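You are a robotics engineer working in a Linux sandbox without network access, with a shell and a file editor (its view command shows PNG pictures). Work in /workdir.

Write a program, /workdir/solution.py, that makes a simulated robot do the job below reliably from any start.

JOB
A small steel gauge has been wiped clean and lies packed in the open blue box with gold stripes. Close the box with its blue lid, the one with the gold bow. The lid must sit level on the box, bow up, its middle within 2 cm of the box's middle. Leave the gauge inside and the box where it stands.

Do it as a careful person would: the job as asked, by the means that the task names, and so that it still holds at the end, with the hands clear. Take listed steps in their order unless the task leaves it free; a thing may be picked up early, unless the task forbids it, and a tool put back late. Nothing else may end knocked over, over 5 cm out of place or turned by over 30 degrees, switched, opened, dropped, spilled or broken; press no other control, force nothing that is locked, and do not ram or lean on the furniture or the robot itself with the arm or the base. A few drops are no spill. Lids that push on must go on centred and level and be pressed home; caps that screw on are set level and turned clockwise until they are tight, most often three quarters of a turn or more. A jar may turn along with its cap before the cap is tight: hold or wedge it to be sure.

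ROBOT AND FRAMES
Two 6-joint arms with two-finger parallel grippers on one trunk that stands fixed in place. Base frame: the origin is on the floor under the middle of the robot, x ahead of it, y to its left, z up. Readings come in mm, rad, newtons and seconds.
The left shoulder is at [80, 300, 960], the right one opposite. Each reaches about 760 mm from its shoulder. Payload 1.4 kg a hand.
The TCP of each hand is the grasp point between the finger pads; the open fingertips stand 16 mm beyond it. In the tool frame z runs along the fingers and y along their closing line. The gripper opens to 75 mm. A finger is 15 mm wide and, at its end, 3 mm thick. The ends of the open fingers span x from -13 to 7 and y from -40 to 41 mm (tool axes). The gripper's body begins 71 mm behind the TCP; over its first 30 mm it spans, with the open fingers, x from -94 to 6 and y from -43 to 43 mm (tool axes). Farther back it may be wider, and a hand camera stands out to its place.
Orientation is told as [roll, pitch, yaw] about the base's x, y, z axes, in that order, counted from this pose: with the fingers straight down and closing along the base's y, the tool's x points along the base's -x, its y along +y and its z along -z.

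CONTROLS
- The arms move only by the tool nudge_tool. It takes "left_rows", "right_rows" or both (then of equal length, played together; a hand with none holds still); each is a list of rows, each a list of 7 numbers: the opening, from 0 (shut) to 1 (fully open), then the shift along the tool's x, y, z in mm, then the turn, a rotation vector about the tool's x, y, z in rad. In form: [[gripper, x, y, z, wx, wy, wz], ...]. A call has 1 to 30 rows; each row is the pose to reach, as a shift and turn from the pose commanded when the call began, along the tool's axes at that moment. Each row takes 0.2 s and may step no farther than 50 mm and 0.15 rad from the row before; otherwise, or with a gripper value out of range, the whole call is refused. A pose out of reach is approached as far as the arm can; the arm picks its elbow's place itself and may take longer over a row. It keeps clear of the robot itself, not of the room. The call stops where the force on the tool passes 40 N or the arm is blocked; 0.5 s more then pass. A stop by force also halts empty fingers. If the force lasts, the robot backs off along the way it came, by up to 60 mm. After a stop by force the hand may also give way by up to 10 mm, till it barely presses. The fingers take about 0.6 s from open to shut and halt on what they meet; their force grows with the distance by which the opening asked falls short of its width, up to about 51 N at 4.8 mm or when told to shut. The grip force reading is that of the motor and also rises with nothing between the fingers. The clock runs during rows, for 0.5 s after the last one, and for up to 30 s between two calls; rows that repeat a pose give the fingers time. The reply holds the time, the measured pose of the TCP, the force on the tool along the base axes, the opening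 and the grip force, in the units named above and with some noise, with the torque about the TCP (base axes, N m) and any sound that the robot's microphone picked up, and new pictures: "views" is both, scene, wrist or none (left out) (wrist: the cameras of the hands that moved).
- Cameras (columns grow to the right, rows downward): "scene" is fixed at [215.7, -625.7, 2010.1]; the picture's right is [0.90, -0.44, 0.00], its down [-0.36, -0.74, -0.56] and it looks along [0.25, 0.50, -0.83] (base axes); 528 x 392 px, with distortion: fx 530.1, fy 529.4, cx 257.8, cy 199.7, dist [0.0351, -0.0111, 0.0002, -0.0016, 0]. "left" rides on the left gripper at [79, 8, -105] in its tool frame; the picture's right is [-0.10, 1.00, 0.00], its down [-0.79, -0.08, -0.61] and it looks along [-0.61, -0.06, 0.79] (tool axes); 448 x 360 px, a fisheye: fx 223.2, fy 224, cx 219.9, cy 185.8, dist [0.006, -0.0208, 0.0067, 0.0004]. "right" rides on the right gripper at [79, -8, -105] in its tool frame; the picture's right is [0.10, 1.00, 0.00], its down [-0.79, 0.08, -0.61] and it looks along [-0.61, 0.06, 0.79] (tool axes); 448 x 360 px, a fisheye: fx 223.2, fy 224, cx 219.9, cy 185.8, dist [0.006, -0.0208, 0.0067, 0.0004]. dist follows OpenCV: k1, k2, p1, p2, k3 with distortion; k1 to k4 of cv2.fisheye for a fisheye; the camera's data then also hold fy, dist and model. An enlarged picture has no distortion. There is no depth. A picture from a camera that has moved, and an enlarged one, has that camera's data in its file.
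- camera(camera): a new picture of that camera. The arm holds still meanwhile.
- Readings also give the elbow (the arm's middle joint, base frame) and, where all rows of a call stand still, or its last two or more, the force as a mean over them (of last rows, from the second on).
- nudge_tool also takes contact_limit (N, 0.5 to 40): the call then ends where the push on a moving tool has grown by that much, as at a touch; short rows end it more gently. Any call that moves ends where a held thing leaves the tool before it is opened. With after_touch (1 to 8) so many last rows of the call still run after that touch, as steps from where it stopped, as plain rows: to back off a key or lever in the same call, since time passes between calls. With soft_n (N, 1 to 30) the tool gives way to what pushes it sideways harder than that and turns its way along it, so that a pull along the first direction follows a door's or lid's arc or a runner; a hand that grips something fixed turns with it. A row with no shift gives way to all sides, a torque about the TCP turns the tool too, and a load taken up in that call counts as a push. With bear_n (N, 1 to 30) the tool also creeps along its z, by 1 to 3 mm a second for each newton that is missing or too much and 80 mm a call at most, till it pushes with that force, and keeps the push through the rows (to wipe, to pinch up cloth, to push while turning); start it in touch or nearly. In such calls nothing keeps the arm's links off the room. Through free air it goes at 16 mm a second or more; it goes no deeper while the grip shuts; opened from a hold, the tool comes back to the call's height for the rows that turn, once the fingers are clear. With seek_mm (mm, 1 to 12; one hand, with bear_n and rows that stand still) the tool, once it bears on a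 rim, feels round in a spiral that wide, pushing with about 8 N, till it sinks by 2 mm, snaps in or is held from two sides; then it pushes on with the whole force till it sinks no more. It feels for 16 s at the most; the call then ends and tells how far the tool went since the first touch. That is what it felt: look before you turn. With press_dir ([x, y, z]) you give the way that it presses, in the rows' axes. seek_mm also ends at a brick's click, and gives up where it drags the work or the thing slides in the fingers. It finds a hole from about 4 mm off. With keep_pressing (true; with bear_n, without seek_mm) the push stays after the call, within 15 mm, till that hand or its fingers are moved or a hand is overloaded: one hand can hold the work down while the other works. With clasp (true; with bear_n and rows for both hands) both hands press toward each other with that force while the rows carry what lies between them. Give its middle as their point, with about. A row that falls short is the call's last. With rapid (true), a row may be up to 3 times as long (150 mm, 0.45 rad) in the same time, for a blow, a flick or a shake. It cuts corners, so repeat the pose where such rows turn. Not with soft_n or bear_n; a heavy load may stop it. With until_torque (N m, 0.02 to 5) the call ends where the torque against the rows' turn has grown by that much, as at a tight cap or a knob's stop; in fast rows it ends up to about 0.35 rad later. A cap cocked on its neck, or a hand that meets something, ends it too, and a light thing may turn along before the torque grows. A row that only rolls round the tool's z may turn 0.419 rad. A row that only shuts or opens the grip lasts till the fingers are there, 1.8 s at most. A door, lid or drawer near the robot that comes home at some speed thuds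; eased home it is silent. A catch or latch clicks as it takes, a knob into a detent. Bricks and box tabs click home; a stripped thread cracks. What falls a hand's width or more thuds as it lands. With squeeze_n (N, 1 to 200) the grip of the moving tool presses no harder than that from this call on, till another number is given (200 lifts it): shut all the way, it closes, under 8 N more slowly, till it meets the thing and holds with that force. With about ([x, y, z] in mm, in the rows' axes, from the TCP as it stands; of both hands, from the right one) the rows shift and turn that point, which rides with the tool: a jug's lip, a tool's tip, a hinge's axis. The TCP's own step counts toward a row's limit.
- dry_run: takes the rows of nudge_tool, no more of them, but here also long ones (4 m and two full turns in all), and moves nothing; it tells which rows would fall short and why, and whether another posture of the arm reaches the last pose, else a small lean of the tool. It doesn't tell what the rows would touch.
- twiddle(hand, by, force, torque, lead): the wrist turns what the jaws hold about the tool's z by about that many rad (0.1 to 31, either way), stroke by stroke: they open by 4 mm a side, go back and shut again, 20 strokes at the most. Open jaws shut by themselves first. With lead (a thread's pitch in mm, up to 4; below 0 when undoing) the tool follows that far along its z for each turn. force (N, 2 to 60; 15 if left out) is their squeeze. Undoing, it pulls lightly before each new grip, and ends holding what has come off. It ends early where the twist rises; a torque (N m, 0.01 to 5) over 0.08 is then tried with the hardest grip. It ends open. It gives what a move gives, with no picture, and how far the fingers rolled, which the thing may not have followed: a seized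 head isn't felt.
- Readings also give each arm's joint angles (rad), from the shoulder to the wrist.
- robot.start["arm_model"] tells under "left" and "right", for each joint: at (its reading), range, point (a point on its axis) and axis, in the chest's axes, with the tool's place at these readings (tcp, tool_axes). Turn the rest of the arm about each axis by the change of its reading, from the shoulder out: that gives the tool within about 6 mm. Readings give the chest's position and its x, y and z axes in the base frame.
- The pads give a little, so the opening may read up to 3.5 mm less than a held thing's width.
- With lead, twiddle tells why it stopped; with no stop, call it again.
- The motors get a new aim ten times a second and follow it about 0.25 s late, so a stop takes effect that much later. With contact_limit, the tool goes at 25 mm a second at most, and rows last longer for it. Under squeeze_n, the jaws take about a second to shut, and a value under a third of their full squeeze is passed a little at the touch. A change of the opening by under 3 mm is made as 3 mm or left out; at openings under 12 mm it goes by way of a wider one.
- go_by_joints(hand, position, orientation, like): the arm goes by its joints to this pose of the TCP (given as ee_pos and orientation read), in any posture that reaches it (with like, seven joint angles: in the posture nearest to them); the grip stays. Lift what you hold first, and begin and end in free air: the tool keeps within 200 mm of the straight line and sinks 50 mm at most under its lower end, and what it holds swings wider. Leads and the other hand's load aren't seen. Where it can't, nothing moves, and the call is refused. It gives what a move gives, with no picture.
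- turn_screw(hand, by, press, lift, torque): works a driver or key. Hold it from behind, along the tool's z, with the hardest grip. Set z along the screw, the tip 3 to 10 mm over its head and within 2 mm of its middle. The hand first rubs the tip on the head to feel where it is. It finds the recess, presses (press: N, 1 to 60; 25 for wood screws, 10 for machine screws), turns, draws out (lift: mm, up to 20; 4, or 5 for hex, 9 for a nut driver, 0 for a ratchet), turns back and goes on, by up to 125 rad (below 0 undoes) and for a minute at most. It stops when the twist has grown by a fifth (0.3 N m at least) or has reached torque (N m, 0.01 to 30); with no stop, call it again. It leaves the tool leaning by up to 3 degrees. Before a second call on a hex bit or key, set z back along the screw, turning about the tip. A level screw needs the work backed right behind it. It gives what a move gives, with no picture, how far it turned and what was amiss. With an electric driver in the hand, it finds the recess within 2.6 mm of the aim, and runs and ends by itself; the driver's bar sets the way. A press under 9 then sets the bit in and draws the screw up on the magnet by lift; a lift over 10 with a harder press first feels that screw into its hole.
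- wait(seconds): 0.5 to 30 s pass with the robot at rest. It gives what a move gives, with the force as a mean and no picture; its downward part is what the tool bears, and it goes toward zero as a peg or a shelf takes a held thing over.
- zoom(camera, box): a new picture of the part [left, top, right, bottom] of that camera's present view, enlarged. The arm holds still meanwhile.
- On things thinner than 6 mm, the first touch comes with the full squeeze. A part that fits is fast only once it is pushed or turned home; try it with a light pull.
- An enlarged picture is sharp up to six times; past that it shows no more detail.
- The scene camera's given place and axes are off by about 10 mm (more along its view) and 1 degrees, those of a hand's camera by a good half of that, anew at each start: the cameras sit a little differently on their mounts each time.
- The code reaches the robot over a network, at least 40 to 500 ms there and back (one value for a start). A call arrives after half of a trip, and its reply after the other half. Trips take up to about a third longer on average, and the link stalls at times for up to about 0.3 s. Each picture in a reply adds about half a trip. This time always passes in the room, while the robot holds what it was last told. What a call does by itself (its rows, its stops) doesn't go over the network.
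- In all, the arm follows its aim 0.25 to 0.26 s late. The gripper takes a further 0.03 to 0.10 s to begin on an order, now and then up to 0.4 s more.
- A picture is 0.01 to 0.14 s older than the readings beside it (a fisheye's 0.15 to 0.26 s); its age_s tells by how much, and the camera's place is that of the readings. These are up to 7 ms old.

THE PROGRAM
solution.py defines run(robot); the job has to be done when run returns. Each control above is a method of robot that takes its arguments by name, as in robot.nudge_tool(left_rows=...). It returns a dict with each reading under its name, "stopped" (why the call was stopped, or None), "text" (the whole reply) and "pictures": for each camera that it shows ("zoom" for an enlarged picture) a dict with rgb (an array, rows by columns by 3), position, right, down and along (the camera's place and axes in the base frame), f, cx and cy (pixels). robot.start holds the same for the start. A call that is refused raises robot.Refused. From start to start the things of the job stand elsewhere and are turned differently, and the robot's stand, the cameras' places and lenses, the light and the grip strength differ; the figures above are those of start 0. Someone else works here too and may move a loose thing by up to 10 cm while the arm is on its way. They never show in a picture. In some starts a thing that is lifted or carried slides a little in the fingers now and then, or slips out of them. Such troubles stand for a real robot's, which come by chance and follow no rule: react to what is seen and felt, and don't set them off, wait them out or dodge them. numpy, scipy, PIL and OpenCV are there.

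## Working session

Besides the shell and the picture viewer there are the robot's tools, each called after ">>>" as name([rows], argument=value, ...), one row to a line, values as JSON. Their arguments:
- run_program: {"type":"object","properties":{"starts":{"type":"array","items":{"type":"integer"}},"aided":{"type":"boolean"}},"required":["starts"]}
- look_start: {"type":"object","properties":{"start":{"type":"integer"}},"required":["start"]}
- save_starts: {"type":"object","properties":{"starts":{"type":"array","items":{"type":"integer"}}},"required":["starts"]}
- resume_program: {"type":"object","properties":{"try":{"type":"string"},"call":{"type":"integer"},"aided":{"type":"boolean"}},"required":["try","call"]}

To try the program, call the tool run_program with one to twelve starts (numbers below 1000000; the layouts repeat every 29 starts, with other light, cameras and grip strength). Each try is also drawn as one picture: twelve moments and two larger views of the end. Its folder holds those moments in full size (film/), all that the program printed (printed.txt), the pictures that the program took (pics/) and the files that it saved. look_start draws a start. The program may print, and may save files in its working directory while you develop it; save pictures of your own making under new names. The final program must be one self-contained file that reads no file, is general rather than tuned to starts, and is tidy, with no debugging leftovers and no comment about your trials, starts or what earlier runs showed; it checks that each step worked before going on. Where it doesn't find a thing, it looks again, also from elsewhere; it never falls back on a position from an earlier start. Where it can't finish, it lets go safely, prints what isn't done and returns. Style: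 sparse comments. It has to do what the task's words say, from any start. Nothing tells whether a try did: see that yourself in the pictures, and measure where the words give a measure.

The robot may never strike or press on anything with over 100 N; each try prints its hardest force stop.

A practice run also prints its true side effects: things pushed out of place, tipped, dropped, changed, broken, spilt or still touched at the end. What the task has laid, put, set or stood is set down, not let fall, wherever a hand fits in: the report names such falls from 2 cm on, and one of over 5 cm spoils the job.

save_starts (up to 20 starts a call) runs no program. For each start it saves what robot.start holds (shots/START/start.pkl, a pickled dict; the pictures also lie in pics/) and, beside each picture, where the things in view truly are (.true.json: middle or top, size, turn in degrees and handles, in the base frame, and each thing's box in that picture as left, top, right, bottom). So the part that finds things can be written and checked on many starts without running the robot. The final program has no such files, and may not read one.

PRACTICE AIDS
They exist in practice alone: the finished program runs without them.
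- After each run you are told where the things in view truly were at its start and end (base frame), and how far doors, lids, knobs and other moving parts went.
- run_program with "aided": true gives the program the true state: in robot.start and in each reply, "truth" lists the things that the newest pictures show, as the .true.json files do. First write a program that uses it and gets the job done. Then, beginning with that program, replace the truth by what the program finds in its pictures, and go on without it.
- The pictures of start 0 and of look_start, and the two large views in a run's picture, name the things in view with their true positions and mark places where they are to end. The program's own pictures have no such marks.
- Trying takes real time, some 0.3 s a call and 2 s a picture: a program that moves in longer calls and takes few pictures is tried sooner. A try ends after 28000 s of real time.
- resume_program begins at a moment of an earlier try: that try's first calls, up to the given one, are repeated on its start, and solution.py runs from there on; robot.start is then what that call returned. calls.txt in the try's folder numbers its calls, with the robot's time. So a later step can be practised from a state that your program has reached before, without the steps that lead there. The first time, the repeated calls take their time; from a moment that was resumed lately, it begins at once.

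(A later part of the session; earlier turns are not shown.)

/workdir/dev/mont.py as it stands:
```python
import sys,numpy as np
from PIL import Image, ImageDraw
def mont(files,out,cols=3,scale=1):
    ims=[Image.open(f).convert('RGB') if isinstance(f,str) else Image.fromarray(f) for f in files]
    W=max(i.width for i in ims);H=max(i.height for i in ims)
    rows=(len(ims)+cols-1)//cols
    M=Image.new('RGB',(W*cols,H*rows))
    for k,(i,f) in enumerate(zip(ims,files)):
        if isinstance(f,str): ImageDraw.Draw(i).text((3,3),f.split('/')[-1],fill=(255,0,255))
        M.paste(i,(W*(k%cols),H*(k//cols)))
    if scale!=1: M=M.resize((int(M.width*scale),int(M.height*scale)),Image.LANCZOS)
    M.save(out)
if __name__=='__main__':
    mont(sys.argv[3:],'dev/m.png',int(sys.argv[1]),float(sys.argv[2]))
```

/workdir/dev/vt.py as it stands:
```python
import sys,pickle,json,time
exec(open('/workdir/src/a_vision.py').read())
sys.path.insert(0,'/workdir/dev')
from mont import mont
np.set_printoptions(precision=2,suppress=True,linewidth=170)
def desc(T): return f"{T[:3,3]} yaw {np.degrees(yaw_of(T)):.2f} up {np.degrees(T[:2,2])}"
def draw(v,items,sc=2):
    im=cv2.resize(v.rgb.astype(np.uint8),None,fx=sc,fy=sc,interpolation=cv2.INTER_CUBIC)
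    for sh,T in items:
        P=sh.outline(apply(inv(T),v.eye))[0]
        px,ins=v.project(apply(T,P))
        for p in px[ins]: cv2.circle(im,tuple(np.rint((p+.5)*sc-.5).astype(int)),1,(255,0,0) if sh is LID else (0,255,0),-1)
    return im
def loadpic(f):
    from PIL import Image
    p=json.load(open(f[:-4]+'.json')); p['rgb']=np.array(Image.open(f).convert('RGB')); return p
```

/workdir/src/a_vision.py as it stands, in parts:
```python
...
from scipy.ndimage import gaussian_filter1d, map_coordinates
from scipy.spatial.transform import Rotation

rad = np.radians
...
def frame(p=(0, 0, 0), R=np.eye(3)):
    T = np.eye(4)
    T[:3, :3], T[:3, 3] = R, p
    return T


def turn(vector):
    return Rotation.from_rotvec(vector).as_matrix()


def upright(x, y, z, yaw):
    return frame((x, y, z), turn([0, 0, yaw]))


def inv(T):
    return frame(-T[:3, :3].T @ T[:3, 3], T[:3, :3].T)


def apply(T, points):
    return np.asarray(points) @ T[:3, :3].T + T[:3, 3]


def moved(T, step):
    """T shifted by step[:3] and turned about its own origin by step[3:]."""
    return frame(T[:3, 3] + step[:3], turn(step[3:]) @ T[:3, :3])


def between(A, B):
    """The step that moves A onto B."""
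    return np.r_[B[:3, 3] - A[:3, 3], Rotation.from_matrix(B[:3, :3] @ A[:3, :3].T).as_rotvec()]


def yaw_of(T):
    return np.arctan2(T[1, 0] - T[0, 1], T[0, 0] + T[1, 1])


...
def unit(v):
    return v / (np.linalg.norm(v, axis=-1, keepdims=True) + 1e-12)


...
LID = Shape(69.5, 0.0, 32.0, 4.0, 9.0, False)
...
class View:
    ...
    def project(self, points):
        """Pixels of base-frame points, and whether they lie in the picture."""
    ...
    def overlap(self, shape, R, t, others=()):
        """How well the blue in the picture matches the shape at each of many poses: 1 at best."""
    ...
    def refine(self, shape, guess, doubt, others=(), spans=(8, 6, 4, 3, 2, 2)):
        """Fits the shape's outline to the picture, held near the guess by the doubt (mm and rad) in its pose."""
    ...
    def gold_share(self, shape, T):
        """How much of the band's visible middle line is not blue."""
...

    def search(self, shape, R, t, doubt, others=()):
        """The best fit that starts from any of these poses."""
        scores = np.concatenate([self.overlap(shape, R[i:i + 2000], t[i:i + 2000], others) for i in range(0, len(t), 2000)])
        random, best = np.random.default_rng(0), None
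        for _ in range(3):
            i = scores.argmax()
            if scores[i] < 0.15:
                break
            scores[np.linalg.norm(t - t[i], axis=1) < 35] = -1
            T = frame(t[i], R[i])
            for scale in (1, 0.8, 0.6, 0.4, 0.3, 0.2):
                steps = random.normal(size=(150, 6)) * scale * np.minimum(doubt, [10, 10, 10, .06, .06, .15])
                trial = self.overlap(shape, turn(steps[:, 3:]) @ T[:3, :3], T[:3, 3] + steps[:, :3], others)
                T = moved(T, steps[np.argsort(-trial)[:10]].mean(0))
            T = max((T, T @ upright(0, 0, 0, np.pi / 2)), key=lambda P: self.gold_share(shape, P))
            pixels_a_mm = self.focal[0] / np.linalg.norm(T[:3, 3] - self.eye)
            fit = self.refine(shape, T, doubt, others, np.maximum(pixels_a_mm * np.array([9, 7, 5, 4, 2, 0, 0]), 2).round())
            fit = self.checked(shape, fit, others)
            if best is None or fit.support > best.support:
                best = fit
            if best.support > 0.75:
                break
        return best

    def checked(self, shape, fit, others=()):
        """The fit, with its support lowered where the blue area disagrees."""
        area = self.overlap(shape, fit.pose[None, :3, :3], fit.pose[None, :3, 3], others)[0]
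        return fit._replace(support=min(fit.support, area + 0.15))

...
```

```bash
cd /workdir; cat > src/b_arm.py <<'E'


# ---------------------------------------------------------------- arms

FINGERS_DOWN = np.diag([-1.0, 1.0, -1.0])
FINGERTIPS = np.array([[3.8, -40.1, 16.0], [3.8, 40.1, 16.0]])
JOINTS = [0, 1, 3, 4, 5, 6]


def hand_pose(p, heading, lean):
    """Fingers leaning out from straight down toward the heading, closing level."""
    return frame(p, turn([0, 0, heading]) @ turn([0, -lean, 0]) @ FINGERS_DOWN)


def tip_near(view, pixel):
    """The end of the dark finger that lies near this pixel."""
    left, top = np.rint(pixel).astype(int) - 34
    patch = cv2.resize(view.rgb[top:top + 80, left:left + 68].mean(2), None, fx=4, fy=4, interpolation=cv2.INTER_CUBIC)
    dark = (patch < (np.percentile(patch, 3) + np.percentile(patch, 65)) / 2).astype(np.uint8)
    dark = cv2.morphologyEx(dark, cv2.MORPH_OPEN, cv2.getStructuringElement(cv2.MORPH_ELLIPSE, (13, 13)))
    count, labels, stats, _ = cv2.connectedComponentsWithStats(dark)
    if count < 2:
        return np.array([left, top], float)
    rows, cols = np.nonzero(labels == 1 + stats[1:, cv2.CC_STAT_AREA].argmax())
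    end = rows < rows.min() + 12
    return (np.array([cols[end].mean(), rows[end].mean()]) + 0.5) / 4 - 0.5 + [left, top]


class Arm:
    def __init__(self, robot, side, readings):
        self.robot, self.side, self.readings = robot, side, readings
        model, chest = robot.start["arm_model"][side], np.array(robot.start["chest position"])
        self.zero, self.limits, points, axes = (np.array(model[k])[JOINTS] for k in ("at", "range", "point", "axis"))
        self.points, self.axes = points + chest, unit(axes)
        self.tool = frame(model["tcp"] + chest, Rotation.from_matrix(np.array(model["tool_axes"]).T).as_matrix())
        self.aim, self.opening = self.pose, 1.0
        self.mount = inv(self.pose) @ View(robot.start["pictures"][side]).pose

    @property
    def pose(self):
        R = Rotation.from_euler("xyz", self.readings[self.side + "_orientation"]).as_matrix()
        return frame(self.readings[self.side + "_ee_pos"], R @ FINGERS_DOWN)

    @property
    def joints(self):
        return np.array(self.readings[self.side + "_joint angles"])[JOINTS]

    @property
    def width(self):
        return self.readings[self.side + "_grip_width"]

    def forward(self, q):
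        """The tool's pose and Jacobian at these joint angles."""
        T, points, axes = np.eye(4), [], []
        for point, axis, R in zip(self.points, self.axes, turn(self.axes * (q - self.zero)[:, None])):
            points.append(apply(T, point))
            axes.append(T[:3, :3] @ axis)
            T = T @ frame(point - R @ point, R)
        T = T @ self.tool
        return T, np.c_[np.cross(axes, T[:3, 3] - np.array(points)), axes].T

    def solve(self, goal, q=None):
        """Joint angles that reach the goal, or None."""
        q, scale = self.zero if q is None else q, np.array([1, 1, 1, 200, 200, 200.0])
        for _ in range(30):
            T, J = self.forward(q)
            error, J = between(T, goal) * scale, J * scale[:, None]
            if np.linalg.norm(error) < 0.03:
                return q
            step = np.linalg.solve(J.T @ J + 10 * np.eye(6), J.T @ error)
            q = np.clip(q + step * min(1, 0.5 / np.abs(step).max()), *self.limits.T)
        return None

    def calibrate(self, picture):
        """Corrects the camera's place on the hand by where it shows the open fingertips."""
        view = View(picture, self.mount)
        seen = np.array([tip_near(view, pixel) for pixel in view.project(FINGERTIPS)[0]])
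        fit = least_squares(lambda shift: (view.project(FINGERTIPS - shift)[0] - seen).ravel(), np.zeros(3))
        if np.abs(fit.fun).max() > 2.5 or np.linalg.norm(fit.x) > 28:
            return False
        self.mount = frame(fit.x) @ self.mount
        return True

    def send(self, aims, **options):
        rows = [[self.opening, *map(float, between(np.eye(4), inv(self.aim) @ aim))] for aim in aims]
        reply = self.robot.nudge_tool(**{self.side + "_rows": rows}, **options)
        self.readings.update(reply)
        self.aim = aims[-1]
        return reply

    def go(self, goal, pace=30.0, rest=0, **options):
        step = between(self.aim, goal)
        n = int(np.ceil(max(np.linalg.norm(step[:3]) / pace, np.linalg.norm(step[3:]) / 0.1, 1)))
        return self.send([moved(self.aim, step * min(k / n, 1)) for k in range(1, n + rest + 1)], **options)

    def look(self):
        return View(self.robot.camera(camera=self.side)["pictures"][self.side], self.pose @ self.mount)
E
sed -i 's/^from scipy.spatial.transform import Rotation/from scipy.optimize import least_squares\nfrom scipy.spatial.transform import Rotation/' src/a_vision.py
cat > dev/t3.py <<'E'
import pickle
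np.set_printoptions(precision=2,suppress=True,linewidth=170)
def run(robot):
    rd=dict(robot.start); a=Arm(robot,'left',rd); log=[]
    def go(T,**k):
        a.go(T,**k); log.append((a.aim,a.pose,a.solve(a.aim,a.joints),a.solve(a.pose,a.joints),a.joints,rd['clock'],rd['left_force']))
    go(frame([0,0,110])@a.aim)
    go(hand_pose([420,200,1090],0,rad(55)))
    P=hand_pose([600,150,1080],0,rad(55)); go(P)
    for i in range(2): go(P)
    for ax in (2,0,1):
        for d in [-2]*6+[2]*6:
            P=frame(d*np.eye(3)[ax])@P; go(P)
    for rep in range(3):
        q0=a.solve(P,a.joints)
        a.send([a.forward(q0+s*np.array([.012,.012,.012,.02,.02,.02]))[0] for s in (1,-.8,.6,-.45,.3,-.2,.1,0)]); go(P)
        P=frame([1,1,-1])@P; go(P)
    pickle.dump(log,open('log.pkl','wb'))
E
cat src/a_vision.py src/b_arm.py dev/t3.py > solution.py
cat > dev/fr.py <<'E'
import sys;exec(open('/workdir/dev/vt.py').read())
np.set_printoptions(precision=1)
log=pickle.load(open(sys.argv[1]+'/log.pkl','rb'))
q0=log[2][2]
for aim,pose,qa,qm,qj,t,F in log[2:]:
    print(f'{t:5.1f}',aim[:3,3]-[600,150,1080],pose[:3,3]-[600,150,1080],'qm',(qm-q0)*1e3,'lag',(qa-qm)*1e3)
E
```

```text
(no output)
```

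>>> run_program(starts=[34])

```text
start 34: the program ran to its end; ended at 63 s after 50 calls; force stops 0; side effects: none; picture: runs/008_start34/film.png
truly, at the start (base frame, mm): box lid middle [598.0, -8.0, 926.0], turned 0.0 degrees; gift box middle [622.0, 150.0, 948.0], turned 90.0 degrees; lobe gauge middle [611.0, 150.0, 907.0], turned 90.0 degrees; round-nose pliers middle [746.0, 310.0, 905.0], turned -175.0 degrees; round-nose pliers moving handle middle [768.0, 285.0, 905.0], turned to 5.0 degrees (shut 0.0, open 30.0); resin pendant middle [732.0, -140.0, 902.0], turned 90.0 degrees; flat-nose pliers middle [750.0, 228.0, 905.0], turned 170.0 degrees; flat-nose pliers moving handle middle [760.0, 200.0, 905.0], turned to 5.0 degrees (shut 0.0, open 30.0); composing table bead cupboard door middle [524.0, 325.0, 485.0], turned to 0.0 degrees (shut 0.0, open 105.0); composing table cord cupboard door middle [524.0, -225.0, 485.0], turned to 0.0 degrees (shut 0.0, open 105.0); resin pendant middle [807.0, -140.0, 902.0], turned 90.0 degrees
truly, at the end (base frame, mm): box lid middle [598.0, -8.0, 926.0], turned 0.0 degrees; gift box middle [622.0, 150.0, 948.0], turned 90.0 degrees; lobe gauge middle [611.0, 150.0, 907.0], turned 90.0 degrees; flat-nose pliers moving handle middle [760.0, 200.0, 905.0], turned to 5.0 degrees (shut 0.0, open 30.0); flat-nose pliers middle [750.0, 228.0, 905.0], turned 170.0 degrees; round-nose pliers moving handle middle [768.0, 285.0, 905.0], turned to 5.0 degrees (shut 0.0, open 30.0); round-nose pliers middle [746.0, 310.0, 905.0], turned -175.0 degrees; bead mat middle [822.0, 50.0, 902.0], turned 90.0 degrees; weighing dish middle [912.0, 170.0, 914.0], turned 90.0 degrees; resin pendant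 middle [732.0, -140.0, 902.0], turned 90.0 degrees; resin pendant middle [807.0, -140.0, 902.0], turned 90.0 degrees; composing table cord cupboard door middle [524.0, -225.0, 485.0], turned to 0.0 degrees (shut 0.0, open 105.0); resin pendant middle [882.0, -140.0, 902.0], turned 90.0 degrees; blank pendant middle [920.0, 420.0, 901.0], turned 175.0 degrees; bead scale tare key middle [1026.0, 200.0, 926.0], slid to -0.0 (shut 0.0, open 3.0)
truly, parts that move: round-nose pliers moving handle turns from 0 (shut) to 30 (open) degrees: 5 at the start, 5 to 5 on the way, 5 at the end; flat-nose pliers moving handle turns from 0 (shut) to 30 (open) degrees: 5 at the start, 5 to 5 on the way, 5 at the end; composing table bead cupboard door turns from 0 (shut) to 105 (open) degrees: 0 at the start, 0 to 0 on the way, 0 at the end; composing table cord cupboard door turns from 0 (shut) to 105 (open) degrees: 0 at the start, 0 to 0 on the way, 0 at the end; bead scale tare key slides from 0 (shut) to 3 (open) mm: -0 at the start, -0 to -0 on the way, -0 at the end
```

```bash
cd /workdir; python3 dev/fr.py $(ls -d runs/* | tail -1)
```

```text
  6.8 [0. 0. 0.] [-0.9 -0.8  2.2] qm [  3.4 -15.5  24.5 -22.7   6.4   4.9] lag [ -3.4  15.5 -24.5  22.7  -6.4  -4.9]
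  7.8 [0. 0. 0.] [-0.9 -0.8  2.4] qm [  3.4 -15.2  23.3 -21.7   6.4   4.9] lag [ -3.4  15.2 -23.3  21.7  -6.4  -4.9]
  8.9 [0. 0. 0.] [-0.8 -0.7  2.4] qm [  3.1 -14.9  22.9 -21.6   6.2   4.8] lag [ -3.1  14.9 -22.9  21.6  -6.2  -4.8]
 10.0 [ 0.  0. -2.] [-0.8 -0.8  2.5] qm [  3.3 -14.6  22.  -21.    6.3   4.9] lag [-3.3 11.8 -9.5 11.3 -6.3 -4.9]
 11.1 [ 0.  0. -4.] [-0.7 -0.9  2.5] qm [  3.4 -13.9  20.9 -20.6   6.4   5. ] lag [-3.4  8.5  3.8  1.3 -6.4 -5. ]
 12.2 [ 0.  0. -6.] [-1.1 -0.9  0.3] qm [  4.2 -12.5  24.  -19.4   8.3   5.9] lag [-4.2  4.5 12.8 -9.4 -8.3 -5.9]
 13.4 [ 0.  0. -8.] [-1.  -1.  -2.2] qm [  4.2 -12.8  33.3 -26.3   8.1   5.9] lag [ -4.2   2.5  15.3 -11.9  -8.1  -5.9]
 14.6 [  0.   0. -10.] [-1.1 -0.7 -9. ] qm [  3.3  -9.9  48.9 -33.5   6.2   5.1] lag [ -3.3  -2.8  11.3 -14.1  -6.2  -5.1]
 15.7 [  0.   0. -12.] [ -0.4  -0.8 -10.1] qm [  3.1 -12.   59.4 -46.1   6.5   5. ] lag [ -3.1  -2.8  12.3 -10.8  -6.5  -5. ]
 16.8 [  0.   0. -10.] [ -0.6  -0.8 -10.6] qm [  3.8 -10.8  58.  -43.4   8.6   6.1] lag [-3.7 -1.9  2.2 -4.2 -8.6 -6.1]
 17.8 [ 0.  0. -8.] [-0.2 -1.  -6.6] qm [  3.4 -12.4  49.2 -40.7   7.1   6. ] lag [-3.4  2.  -0.5  2.5 -7.1 -6. ]
 18.9 [ 0.  0. -6.] [-0.7 -1.  -6.3] qm [  3.8 -12.   46.1 -35.7   7.3   5.7] lag [-3.8  4.  -9.1  6.8 -7.4 -5.7]
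 19.9 [ 0.  0. -4.] [-1.  -0.6 -2.3] qm [  3.4 -13.7  35.1 -27.3   7.4   5.4] lag [ -3.4   8.2 -10.2   7.9  -7.5  -5.4]
 21.0 [ 0.  0. -2.] [-1.4 -0.5  0.8] qm [  3.8 -13.7  23.8 -17.9   8.8   6.3] lag [ -3.8  10.8 -11.1   8.   -8.9  -6.2]
 22.3 [0. 0. 0.] [-1.  -0.6  3.8] qm [  3.3 -11.5  10.3 -10.2   7.1   5. ] lag [ -3.3  11.3 -10.   10.   -7.1  -4.9]
 23.5 [-2.  0.  0.] [-1.1 -1.   4.3] qm [  4.2 -10.5   6.8  -7.4   7.8   5.5] lag [-2.7  0.9  8.   2.6 -6.6 -4.6]
 24.5 [-4.  0.  0.] [-1.8 -1.5  2. ] qm [ 5.5 -8.1  7.4 -3.   8.1  6.1] lag [ -2.6 -11.2  22.   -6.6  -5.8  -4.3]
 25.6 [-6.  0.  0.] [-3.7 -0.3 -5.4] qm [ 4.1 -9.4 27.8 -4.4  6.2  5. ] lag [  0.3 -19.2  15.7  -9.7  -2.7  -2.3]
 26.7 [-8.  0.  0.] [-6.1 -0.5 -6.6] qm [  6.7 -16.9  41.2  -5.5   8.9   6. ] lag [ -0.7 -21.   16.2 -13.   -4.2  -2.4]
 27.8 [-10.   0.   0.] [-7.6  0.  -6.9] qm [  6.7 -25.1  54.9 -11.    9.    6.1] lag [  0.7 -21.9  16.2 -11.8  -3.   -1.5]
 28.9 [-12.   0.   0.] [-9.2  0.  -7.2] qm [  7.7 -30.8  63.3 -11.5   9.4   7.3] lag [  1.2 -25.3  21.2 -15.4  -2.2  -1.7]
 30.0 [-10.   0.   0.] [-9.9  0.4 -7.7] qm [  7.4 -36.5  74.6 -18.3   8.7   5.6] lag [  0.  -10.6  -3.5  -4.5  -2.8  -1. ]
 31.2 [-8.  0.  0.] [-8.9  0.2 -3.9] qm [  6.6 -36.6  65.  -17.5   6.8   5.6] lag [-0.7 -1.4 -7.5 -1.1 -2.  -2. ]
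 32.3 [-6.  0.  0.] [-7.1  1.2  0.2] qm [  4.1 -36.5  55.8 -19.9   7.7   5. ] lag [  0.3   7.9 -12.2   5.7  -4.2  -2.3]
 33.4 [-4.  0.  0.] [-4.   0.3  3.7] qm [  3.2 -25.6  30.9 -14.8   5.8   4.9] lag [-0.3  6.3 -1.5  5.1 -3.5 -3.1]
 34.6 [-2.  0.  0.] [-2.3 -0.1  3.3] qm [  2.8 -17.4  20.  -12.2   5.4   4.6] lag [-1.3  7.6 -5.1  7.3 -4.3 -3.7]
 35.7 [0. 0. 0.] [-0.9 -0.7  3.3] qm [ 3.  -9.6  8.1 -8.1  5.6  4.8] lag [-3.   9.4 -7.9  8.  -5.7 -4.7]
 36.7 [ 0. -2.  0.] [-0.4 -1.6  3.7] qm [ 4.7 -7.1  4.1 -8.2  7.4  5.2] lag [-0.6 10.7 -9.7 11.  -4.1 -2.6]
 37.8 [ 0. -4.  0.] [-0.1 -3.4  4. ] qm [ 8.  -2.2 -4.9 -3.8  9.2  6.6] lag [ 0.3  9.5 -6.8  9.6 -2.6 -1.5]
 39.0 [ 0. -6.  0.] [ 0.1 -4.2  3.6] qm [  9.4   3.3 -13.9   3.1  10.1   7.3] lag [ 3.   7.8 -3.8  5.6 -0.2  0.4]
 40.1 [ 0. -8.  0.] [ 0.1 -6.9  2.4] qm [ 14.    8.  -17.7   4.4  10.4   7.6] lag [ 2.6  7.1 -6.3  7.4  2.9  2.6]
 41.2 [  0. -10.   0.] [ 0.2 -8.3  3.2] qm [ 16.9  10.  -22.7   5.8  12.5   7.7] lag [ 3.8  9.  -7.5  9.1  4.1  5.1]
 42.3 [  0. -12.   0.] [  0.1 -10.3   3.5] qm [ 21.   13.9 -30.2  10.1  15.8  10.2] lag [ 3.7  9.1 -6.5  8.   4.   5.1]
 43.4 [  0. -10.   0.] [  0.3 -10.    3.9] qm [ 20.3  14.9 -33.4  12.1  15.2   9.8] lag [0.3 4.1 3.1 2.8 1.3 3.1]
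 44.7 [ 0. -8.  0.] [ 0.7 -8.4  3.8] qm [ 17.1  14.1 -31.7  11.   14.3   9.1] lag [-0.6  0.9  7.8  0.8 -1.   1.2]
 45.8 [ 0. -6.  0.] [ 0.9 -7.7  4. ] qm [ 15.7  14.2 -32.7  11.7  13.8   9.3] lag [-3.3 -3.1 14.9 -3.  -3.8 -1.6]
 46.8 [ 0. -4.  0.] [ 0.5 -6.9  1.4] qm [ 15.3  15.4 -28.2  13.2  16.5  10. ] lag [-7.  -8.  16.6 -7.4 -9.8 -4.8]
 47.9 [ 0. -2.  0.] [ 0.9 -3.9 -1.2] qm [  9.   15.3 -21.5  11.9  12.1   7.9] lag [ -4.8 -11.7  15.8  -9.1  -8.7  -5.3]
 49.0 [0. 0. 0.] [ 1.3 -1.1 -3.7] qm [  2.8  13.3 -10.7   6.3   7.4   5.2] lag [ -2.8 -13.4  10.9  -6.4  -7.3  -5.3]
 52.6 [0. 0. 0.] [ 0.   0.6 -1.7] qm [-0.2  6.1 -7.5  9.3  3.   0.3] lag [ 0.2 -6.1  7.5 -9.3 -3.  -0.3]
 53.6 [ 1.  1. -1.] [ 0.6  1.7 -1.7] qm [-2.5  5.  -4.3  5.1  2.3 -1. ] lag [-0.3 -3.4  6.1 -8.8 -4.6 -0.7]
 57.2 [ 1.  1. -1.] [ 1.5  0.2 -3. ] qm [-1.6  7.3 -1.7 -1.8 -1.7 -1.1] lag [-1.2 -5.7  3.4 -2.  -0.5 -0.7]
 58.3 [ 2.  2. -2.] [ 1.6  0.6 -3. ] qm [-2.5  7.1 -1.3 -2.1 -2.5 -1.6] lag [-3.  -3.8  4.6 -5.4 -2.  -1.8]
 62.0 [ 2.  2. -2.] [ 2.4  2.1 -3.4] qm [-6.2  7.7 -0.4 -4.3 -5.8 -5.7] lag [ 0.6 -4.4  3.8 -3.2  1.3  2.2]
 63.1 [ 3.  3. -3.] [ 2.9  3.1 -1.8] qm [-8.3  6.2 -1.7 -5.8 -6.3 -6.3] lag [-0.1 -1.2  6.7 -5.5 -0.4  1.1]
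```

```bash
cd /workdir; python3 - <<'E'
s=open('src/a_vision.py').read()
old=s[s.index("    def search(self"):s.index("    def checked(")]
new='''    def settle(self, shape, T, doubt, others=()):
        """Moves the pose until the shape covers the blue area near it."""
        random = np.random.default_rng(0)
        for scale in (1, 1, 0.8, 0.6, 0.4, 0.3, 0.2):
            steps = random.normal(size=(150, 6)) * scale * np.minimum(doubt, [10, 10, 10, .05, .05, .12])
            scores = self.overlap(shape, turn(steps[:, 3:]) @ T[:3, :3], T[:3, 3] + steps[:, :3], others)
            T = moved(T, steps[np.argsort(-scores)[:10]].mean(0))
        return T

    def fit(self, shape, T, doubt, others=(), slack=9.0):
        """Outline fit from a pose that is off by up to the slack (mm)."""
        span = np.clip(slack * self.focal[0] / np.linalg.norm(T[:3, 3] - self.eye), 3, 24)
        spans = np.maximum(span * np.array([1, .8, .6, .4, .25, 0, 0]), 2).round()
        return self.checked(shape, self.refine(shape, T, doubt, others, spans), others)

    def track(self, shape, guess, doubt, others=()):
        """The best fit near the guess."""
        fits = [self.fit(shape, guess, doubt, others, 4.0)]
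        if fits[0].support < 0.75:
            fits.append(self.fit(shape, guess, doubt, others, 10.0))
        if fits[-1].support < 0.75:
            fits.append(self.fit(shape, self.settle(shape, guess, doubt, others), doubt, others))
        return max(fits, key=lambda fit: fit.support)

    def search(self, shape, R, t, doubt, others=()):
        """The best fit that starts from any of these poses."""
        scores = np.concatenate([self.overlap(shape, R[i:i + 2000], t[i:i + 2000], others) for i in range(0, len(t), 2000)])
        best = None
        for _ in range(3):
            i = scores.argmax()
            if scores[i] < 0.15:
                break
            scores[np.linalg.norm(t - t[i], axis=1) < 35] = -1
            T = self.fit(shape, self.settle(shape, frame(t[i], R[i]), doubt, others), doubt, others).pose
            T = max((T, T @ upright(0, 0, 0, np.pi / 2)), key=lambda P: self.gold_share(shape, P))
            fit = self.fit(shape, T, doubt, others, 5.0)
            if best is None or fit.support > best.support:
                best = fit
            if best.support > 0.75:
                break
        return best

'''
open('src/a_vision.py','w').write(s.replace(old,new))
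E
cat > dev/t4.py <<'E'
import pickle
np.set_printoptions(precision=1,suppress=True,linewidth=170)
def desc(T): return f"{T[:3,3]} yaw {np.degrees(yaw_of(T)):.1f} up {np.degrees(T[:2,2])}"
D=np.array([30,30,30,.1,.1,.3])
def zoom(robot,X,w):
    v=View(robot.start['pictures']['scene']); u=v.project(np.array(X))[0]; h=w*v.focal[0]/np.linalg.norm(X-v.eye)
    return robot.zoom(camera='scene',box=[max(0,int(u[0]-h*4/3)),max(0,int(u[1]-h)),min(528,int(u[0]+h*4/3)),min(392,int(u[1]+h))])
def reach(a,T,n=2,**k):
    a.go(T,**k)
    for i in range(n):
        e=between(a.pose,T)
        if np.linalg.norm(e[:3])<1.5: break
        a.go(moved(a.aim,e*.8))
def run(robot):
    rd=dict(robot.start); a=Arm(robot,'right',rd); print(a.calibrate(robot.start['pictures']['right']),a.mount[:3,3])
    L=[t for t in rd['truth'] if t['name']=='box lid'][0]
    lid=upright(*L['centre'][:2],900,rad(L['yaw']))
    a.go(frame([0,0,110])@a.aim)
    def H(off,mis,back,up,lean=52): return lid@upright(0,0,0,rad(mis))@hand_pose([off-back,0,47+up],0,rad(lean))
    def see(tag):
        nonlocal lid
        f=a.look().track(LID,lid,D); lid=f.pose
        G=inv(lid)@a.pose
        print(tag,desc(lid),f'{f.support:.2f}','tcp in lid',G[:3,3],'ypr',Rotation.from_matrix(G[:3,:3]@FINGERS_DOWN).as_euler('ZYX',degrees=True),'w',a.width)
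    reach(a,H(0,0,70,70),0); see('hover')
    for off,mis in ((-8,0),(0,0),(-28,0),(-6,30),(-6,45)):
        print('==',off,mis)
        reach(a,H(off,mis,20,30),1); see('near')
        reach(a,H(off,mis,0,0),2,pace=10); see('at')
        a.opening=0; a.go(a.aim,rest=2,squeeze_n=25); see('shut')
        zoom(robot,lid[:3,3]+[0,0,45],50)
        base=a.aim
        if a.width>5:
            a.go(frame([0,0,25])@base,pace=10); see('lift')
            a.go(base,pace=10)
        a.opening=1; a.go(a.aim,rest=2); see('open')
        a.go(frame([0,0,35])@base,pace=10)
E
cat src/a_vision.py src/b_arm.py dev/t4.py > solution.py
```

```text
(no output)
```

>>> run_program(starts=[21], aided=true)

```text
start 21: the program ran to its end; ended at 82 s after 79 calls; force stops 0; side effects: none; picture: runs/009_start21/film.png
truly, at the start (base frame, mm): box lid middle [585.0, -202.0, 926.0], turned -24.0 degrees; gift box middle [586.0, 150.0, 948.0], turned 90.0 degrees; round-nose pliers middle [710.0, 310.0, 905.0], turned -175.0 degrees; resin pendant middle [696.0, -140.0, 902.0], turned 90.0 degrees; flat-nose pliers middle [714.0, 228.0, 905.0], turned 170.0 degrees; flat-nose pliers moving handle middle [724.0, 200.0, 905.0], turned to 5.0 degrees (shut 0.0, open 30.0); dice keyring middle [776.0, -322.0, 909.0], turned 83.0 degrees; resin bear keyring middle [782.0, -260.0, 915.0], turned 83.0 degrees; resin pendant middle [771.0, -140.0, 902.0], turned 90.0 degrees; composing table bead cupboard door middle [474.0, 325.0, 485.0], turned to 0.0 degrees (shut 0.0, open 105.0); composing table cord cupboard door middle [474.0, -225.0, 485.0], turned to 0.0 degrees (shut 0.0, open 105.0); flower charm middle [779.0, -446.0, 904.0], turned 89.0 degrees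; star charm middle [779.0, -508.0, 904.0], turned 99.0 degrees
truly, at the end (base frame, mm): box lid middle [577.0, -200.0, 926.0], turned 18.0 degrees; gift box middle [586.0, 150.0, 948.0], turned 90.0 degrees; resin pendant middle [696.0, -140.0, 902.0], turned 90.0 degrees; resin pendant middle [771.0, -140.0, 902.0], turned 90.0 degrees; resin bear keyring middle [782.0, -260.0, 915.0], turned 83.0 degrees; dice keyring middle [776.0, -322.0, 909.0], turned 83.0 degrees; resin pendant middle [846.0, -140.0, 902.0], turned 90.0 degrees; swivel clasp middle [779.0, -384.0, 903.0], turned 84.0 degrees; flower charm middle [779.0, -446.0, 904.0], turned 89.0 degrees; round-nose pliers middle [710.0, 310.0, 905.0], turned -175.0 degrees; bead mat middle [786.0, 50.0, 902.0], turned 90.0 degrees; flat-nose pliers middle [714.0, 228.0, 905.0], turned 170.0 degrees; flat-nose pliers moving handle middle [724.0, 200.0, 905.0], turned to 5.0 degrees (shut 0.0, open 30.0); leather fob middle [900.0, -295.0, 902.0], turned -173.0 degrees; star charm middle [779.0, -508.0, 904.0], turned 99.0 degrees; composing table bead cupboard door middle [474.0, 325.0, 485.0], turned to 0.0 degrees (shut 0.0, open 105.0)
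truly, parts that move: flat-nose pliers moving handle turns from 0 (shut) to 30 (open) degrees: 5 at the start, 5 to 5 on the way, 5 at the end; composing table bead cupboard door turns from 0 (shut) to 105 (open) degrees: 0 at the start, 0 to 0 on the way, 0 at the end; composing table cord cupboard door turns from 0 (shut) to 105 (open) degrees: 0 at the start, 0 to 0 on the way, 0 at the end
7.1 -56.7   6.4] w 16.7
open [ 560.8 -207.2  906. ] yaw -43.3 up [9.5 5.9] 0.63 tcp in lid [ 5.1 11.1 45. ] ypr [  8.7 -58.2  13.5] w 74.5
== 0 0
near [ 582.2 -201.1  900.6] yaw -28.6 up [1.  1.7] 0.79 tcp in lid [-27.9   0.4  82.2] ypr [ -4.1 -47.7 -13.8] w 74.5
at [ 584.5 -203.4  900.3] yaw -29.6 up [0.6 2.3] 0.70 tcp in lid [-2.5  0.2 46.3] ypr [  1.2 -51.3  -0.1] w 74.5
shut [ 584.  -203.9  900.4] yaw -34.0 up [0.4 2.1] 0.69 tcp in lid [-3.5  0.7 46.1] ypr [  6.  -51.2  -0.2] w 16.7
lift [ 581.6 -205.7  917. ] yaw -26.2 up [6.4 3. ] 0.34 tcp in lid [-8.5 -1.6 44.6] ypr [ -5.5 -55.1   4.4] w 16.7
open [ 571.5 -196.8  899.8] yaw -44.1 up [9.8 2.4] 0.49 tcp in lid [ 3.6 -3.8 47.4] ypr [  9.  -58.8   8.5] w 75.1
== -28 0
near [ 580.  -201.9  898.6] yaw -37.6 up [5.2 2.9] 0.49 tcp in lid [-52.7   6.5  83.2] ypr [ -3.3 -48.4  -4. ] w 75.1
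at [ 582.2 -204.7  900.1] yaw -33.9 up [0.9 2. ] 0.69 tcp in lid [-28.    5.8  48.4] ypr [  0.1 -49.4  -4.7] w 75.1
shut [ 581.7 -202.6  900.4] yaw -43.3 up [0.6 1.9] 0.72 tcp in lid [-28.   -3.5  47.3] ypr [ 11.2 -49.   -6.7] w 17.5
lift [ 574.9 -202.3  912.7] yaw -44.5 up [ 5.8 -1.1] 0.55 tcp in lid [-29.9  -4.3  49.8] ypr [ 13.3 -53.9  -7.8] w 17.5
open [ 580.6 -200.9  900.5] yaw -43.3 up [0.6 1.8] 0.69 tcp in lid [-26.5  -2.7  49.2] ypr [ 11.  -48.9  -6.4] w 75.1
== -6 30
near [ 581.2 -203.1  900.3] yaw -43.9 up [0.1 2.1] 0.57 tcp in lid [-24.3 -11.3  76.5] ypr [ 30.3 -51.1   0.4] w 75.1
at [ 581.6 -202.4  899.2] yaw -43.9 up [-0.   2.2] 0.53 tcp in lid [-5.1 -2.8 49.2] ypr [ 29.9 -52.2   0.3] w 75.1
shut [ 558.6 -210.8  906.4] yaw -31.9 up [6.5 7. ] 0.59 tcp in lid [ 8.2 11.5 42.8] ypr [  8.3 -56.6  11.6] w 17.3
lift [ 553.7 -211.7  916.8] yaw -33.2 up [8.7 8.2] 0.62 tcp in lid [ 8.8 11.3 42.6] ypr [  8.4 -56.8  13.1] w 17.3
open [ 560.3 -208.8  904.5] yaw -32.4 up [7.  6.6] 0.63 tcp in lid [ 7.3  8.7 43.3] ypr [  8.8 -57.4  11.5] w 74.9
== -6 45
near [ 580.9 -202.9  902. ] yaw -20.3 up [-1.   1.8] 0.70 tcp in lid [-31.3 -16.4  82.4] ypr [ 36.1 -43.   -4. ] w 74.9
at [ 579.8 -202.6  899. ] yaw -20.7 up [-1.   2.2] 0.48 tcp in lid [-4.1 -3.8 49.4] ypr [ 45.1 -52.1   0.2] w 74.9
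shut [ 578.3 -198.5  902.9] yaw -20.8 up [2.6 3.3] 0.21 tcp in lid [-3.1 -8.2 44. ] ypr [ 45.9 -55.9  -0.1] w 16.7
lift [ 571.6 -196.9  910. ] yaw -22.6 up [6.9 4.3] 0.34 tcp in lid [  0.1 -11.1  48.9] ypr [ 48.3 -58.7  -0.8] w 16.7
open [ 568.8 -203.1  899.8] yaw -37.4 up [8.5 1.7] 0.13 tcp in lid [ 0.5 -2.1 49.8] ypr [ 68.9 -60.4  -8.1] w 74.7
```

```bash
cd /workdir; head -8 runs/009_start21/printed.txt; python3 dev/mont.py 3 1 $(ls runs/009_start21/pics/*zoom.png) $(ls runs/009_start21/pics/*right.png | sed -n 5p); ls runs/009_start21/pics/*right.png | xargs -n1 basename | tr '\n' ' '
```

```text
True [  82.   -10.6 -104.4]
hover [ 584.9 -204.7  900.3] yaw -23.6 up [0.3 2.1] 0.84 tcp in lid [-70.6   0.1 119.5] ypr [ -2.7 -51.2   3.7] w 75.1
== -8 0
near [ 585.2 -204.8  900. ] yaw -23.8 up [0.3 2.1] 0.74 tcp in lid [-28.9  -1.3  77.4] ypr [ -0.2 -51.9   0. ] w 75.1
at [ 585.2 -204.1  899.3] yaw -24.1 up [0.6 2.3] 0.67 tcp in lid [-8.1 -0.5 48.6] ypr [ -0.5 -52.5   1. ] w 75.1
shut [ 584.8 -204.   900.1] yaw -29.2 up [0.4 2.2] 0.72 tcp in lid [-6.7 -0.  46.2] ypr [  5.2 -52.3   0.6] w 16.7
lift [ 563.8 -209.9  919.1] yaw -35.9 up [7.6 3.9] 0.56 tcp in lid [ 1.6 10.2 44.2] ypr [  7.1 -56.7   6.4] w 16.7
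open [ 560.8 -207.2  906. ] yaw -43.3 up [9.5 5.9] 0.63 tcp in lid [ 5.1 11.1 45. ] ypr [  8.7 -58.2  13.5] w 74.5
000_right.png 003_right.png 006_right.png 009_right.png 012_right.png 015_right.png 018_right.png 023_right.png 028_right.png 030_right.png 034_right.png 037_right.png 042_right.png 047_right.png 049_right.png 053_right.png 056_right.png 061_right.png 065_right.png 067_right.png 071_right.png 074_right.png 079_right.png 082_right.png 085_right.png 088_right.png 091_right.png 
```

View /workdir/dev/m.png

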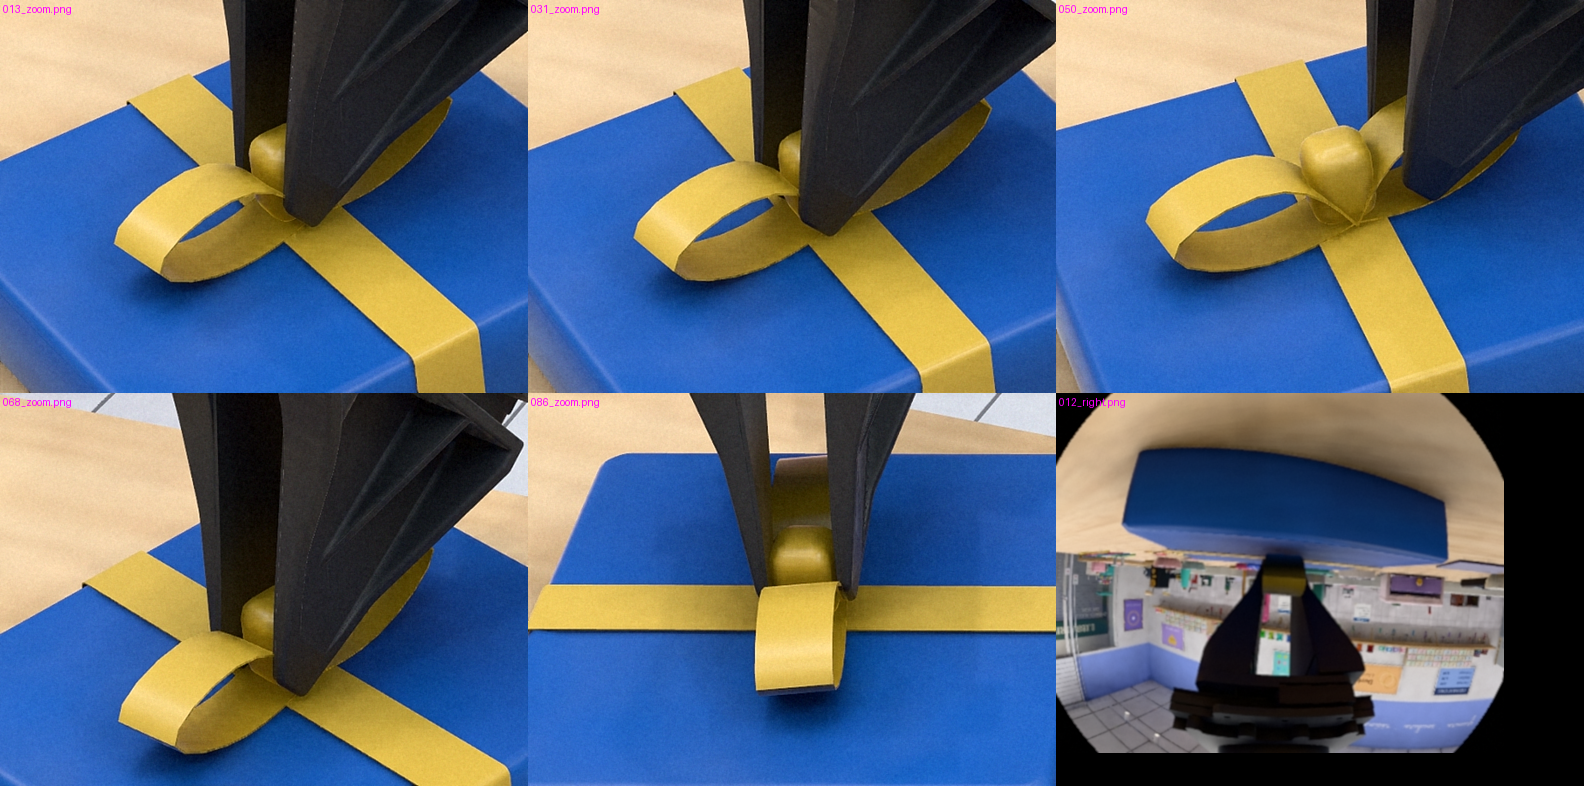

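```bash
cd /workdir; cat >> dev/vt.py <<'E'
def drawdbg(v,sc=2,im=None):
    if im is None: im=cv2.resize(v.rgb.astype(np.uint8),None,fx=sc,fy=sc,interpolation=cv2.INTER_CUBIC)
    now,goal,good,found,miss,P=v.dbg
    for p,g,ok,f in zip(now,goal,good,found):
        q=lambda p:tuple(np.rint((p+.5)*sc-.5).astype(int))
        cv2.circle(im,q(p),1,(0,255,0) if ok else (255,255,0) if f else (255,0,0),-1)
    return im
E
cat > dev/v5.py <<'E'
exec(open('/workdir/dev/vt.py').read())
exec(open('/workdir/src/b_arm.py').read())
ims=[]
M=frame([82,-10.6,-104.4],np.array([[.1,1,0],[-.79,.08,-.61],[-.61,.06,.79]]).T); M[:3,:3]=Rotation.from_matrix(M[:3,:3]).as_matrix()
for n,off in ((12,-7),(15,-7),(30,-3),(34,-3),(49,-28),(53,-28),(67,-6),(71,-6),(85,-6),(88,-6)):
    v=View(loadpic(f'runs/009_start21/pics/{n:03d}_right.png'),hand_pose([off,0,46],rad(5),rad(52))@M)
    f=v.track(LID,np.eye(4),np.array([10,10,10,.1,.1,.2]))
    G=inv(f.pose)@hand_pose([off,0,46],rad(5),rad(52))
    print(n,f'{f.support:.2f}',v.dbg[2].mean().round(2),v.overlap(LID,f.pose[None,:3,:3],f.pose[None,:3,3]),G[:3,3],Rotation.from_matrix(G[:3,:3]@FINGERS_DOWN).as_euler('ZYX',degrees=True),np.sqrt(np.diag(f.cov))*[1,1,1,57,57,57])
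    ims.append(drawdbg(v)[60:400,60:860])
mont(ims[:6],'dev/m.png',2)
E
python3 dev/v5.py
```

```text
12 0.71 0.56 [0.82] [-6.54 -1.6  46.25] [  5.13 -52.51   1.23] [0.36 0.36 0.14 0.13 0.16 0.34]
15 0.69 0.61 [0.82] [-6.46  0.33 46.38] [  5.01 -52.39   0.54] [0.27 0.51 0.12 0.2  0.14 0.5 ]
30 0.69 0.6 [0.84] [-3.46  0.62 46.31] [  5.82 -51.3   -0.02] [0.24 0.49 0.13 0.21 0.15 0.41]
34 0.71 0.6 [0.85] [-3.25  1.09 46.41] [  5.84 -51.34  -0.21] [0.25 0.5  0.12 0.2  0.13 0.45]
49 0.72 0.6 [0.88] [-27.99  -3.58  47.53] [ 11.06 -49.07  -6.57] [0.34 0.35 0.14 0.18 0.16 0.4 ]
53 0.70 0.3 [0.87] [-27.59  -3.16  47.67] [ 11.38 -49.17  -6.75] [0.36 0.38 0.15 0.2  0.17 0.44]
67 0.71 0.26 [0.8] [-1.63 -1.22 46.79] [  6.43 -52.25   0.73] [0.35 0.37 0.15 0.14 0.16 0.29]
71 0.69 0.53 [0.8] [-1.39 -1.36 46.94] [  6.5  -52.39   0.85] [0.34 0.37 0.14 0.13 0.15 0.32]
85 0.72 0.6 [0.74] [-6.6  -0.13 49.21] [  6.04 -52.05   0.57] [0.26 0.45 0.12 0.21 0.13 0.41]
88 0.74 0.51 [0.72] [-5.67 -2.09 48.86] [  6.29 -52.26   1.2 ] [0.35 0.36 0.13 0.14 0.14 0.33]
```

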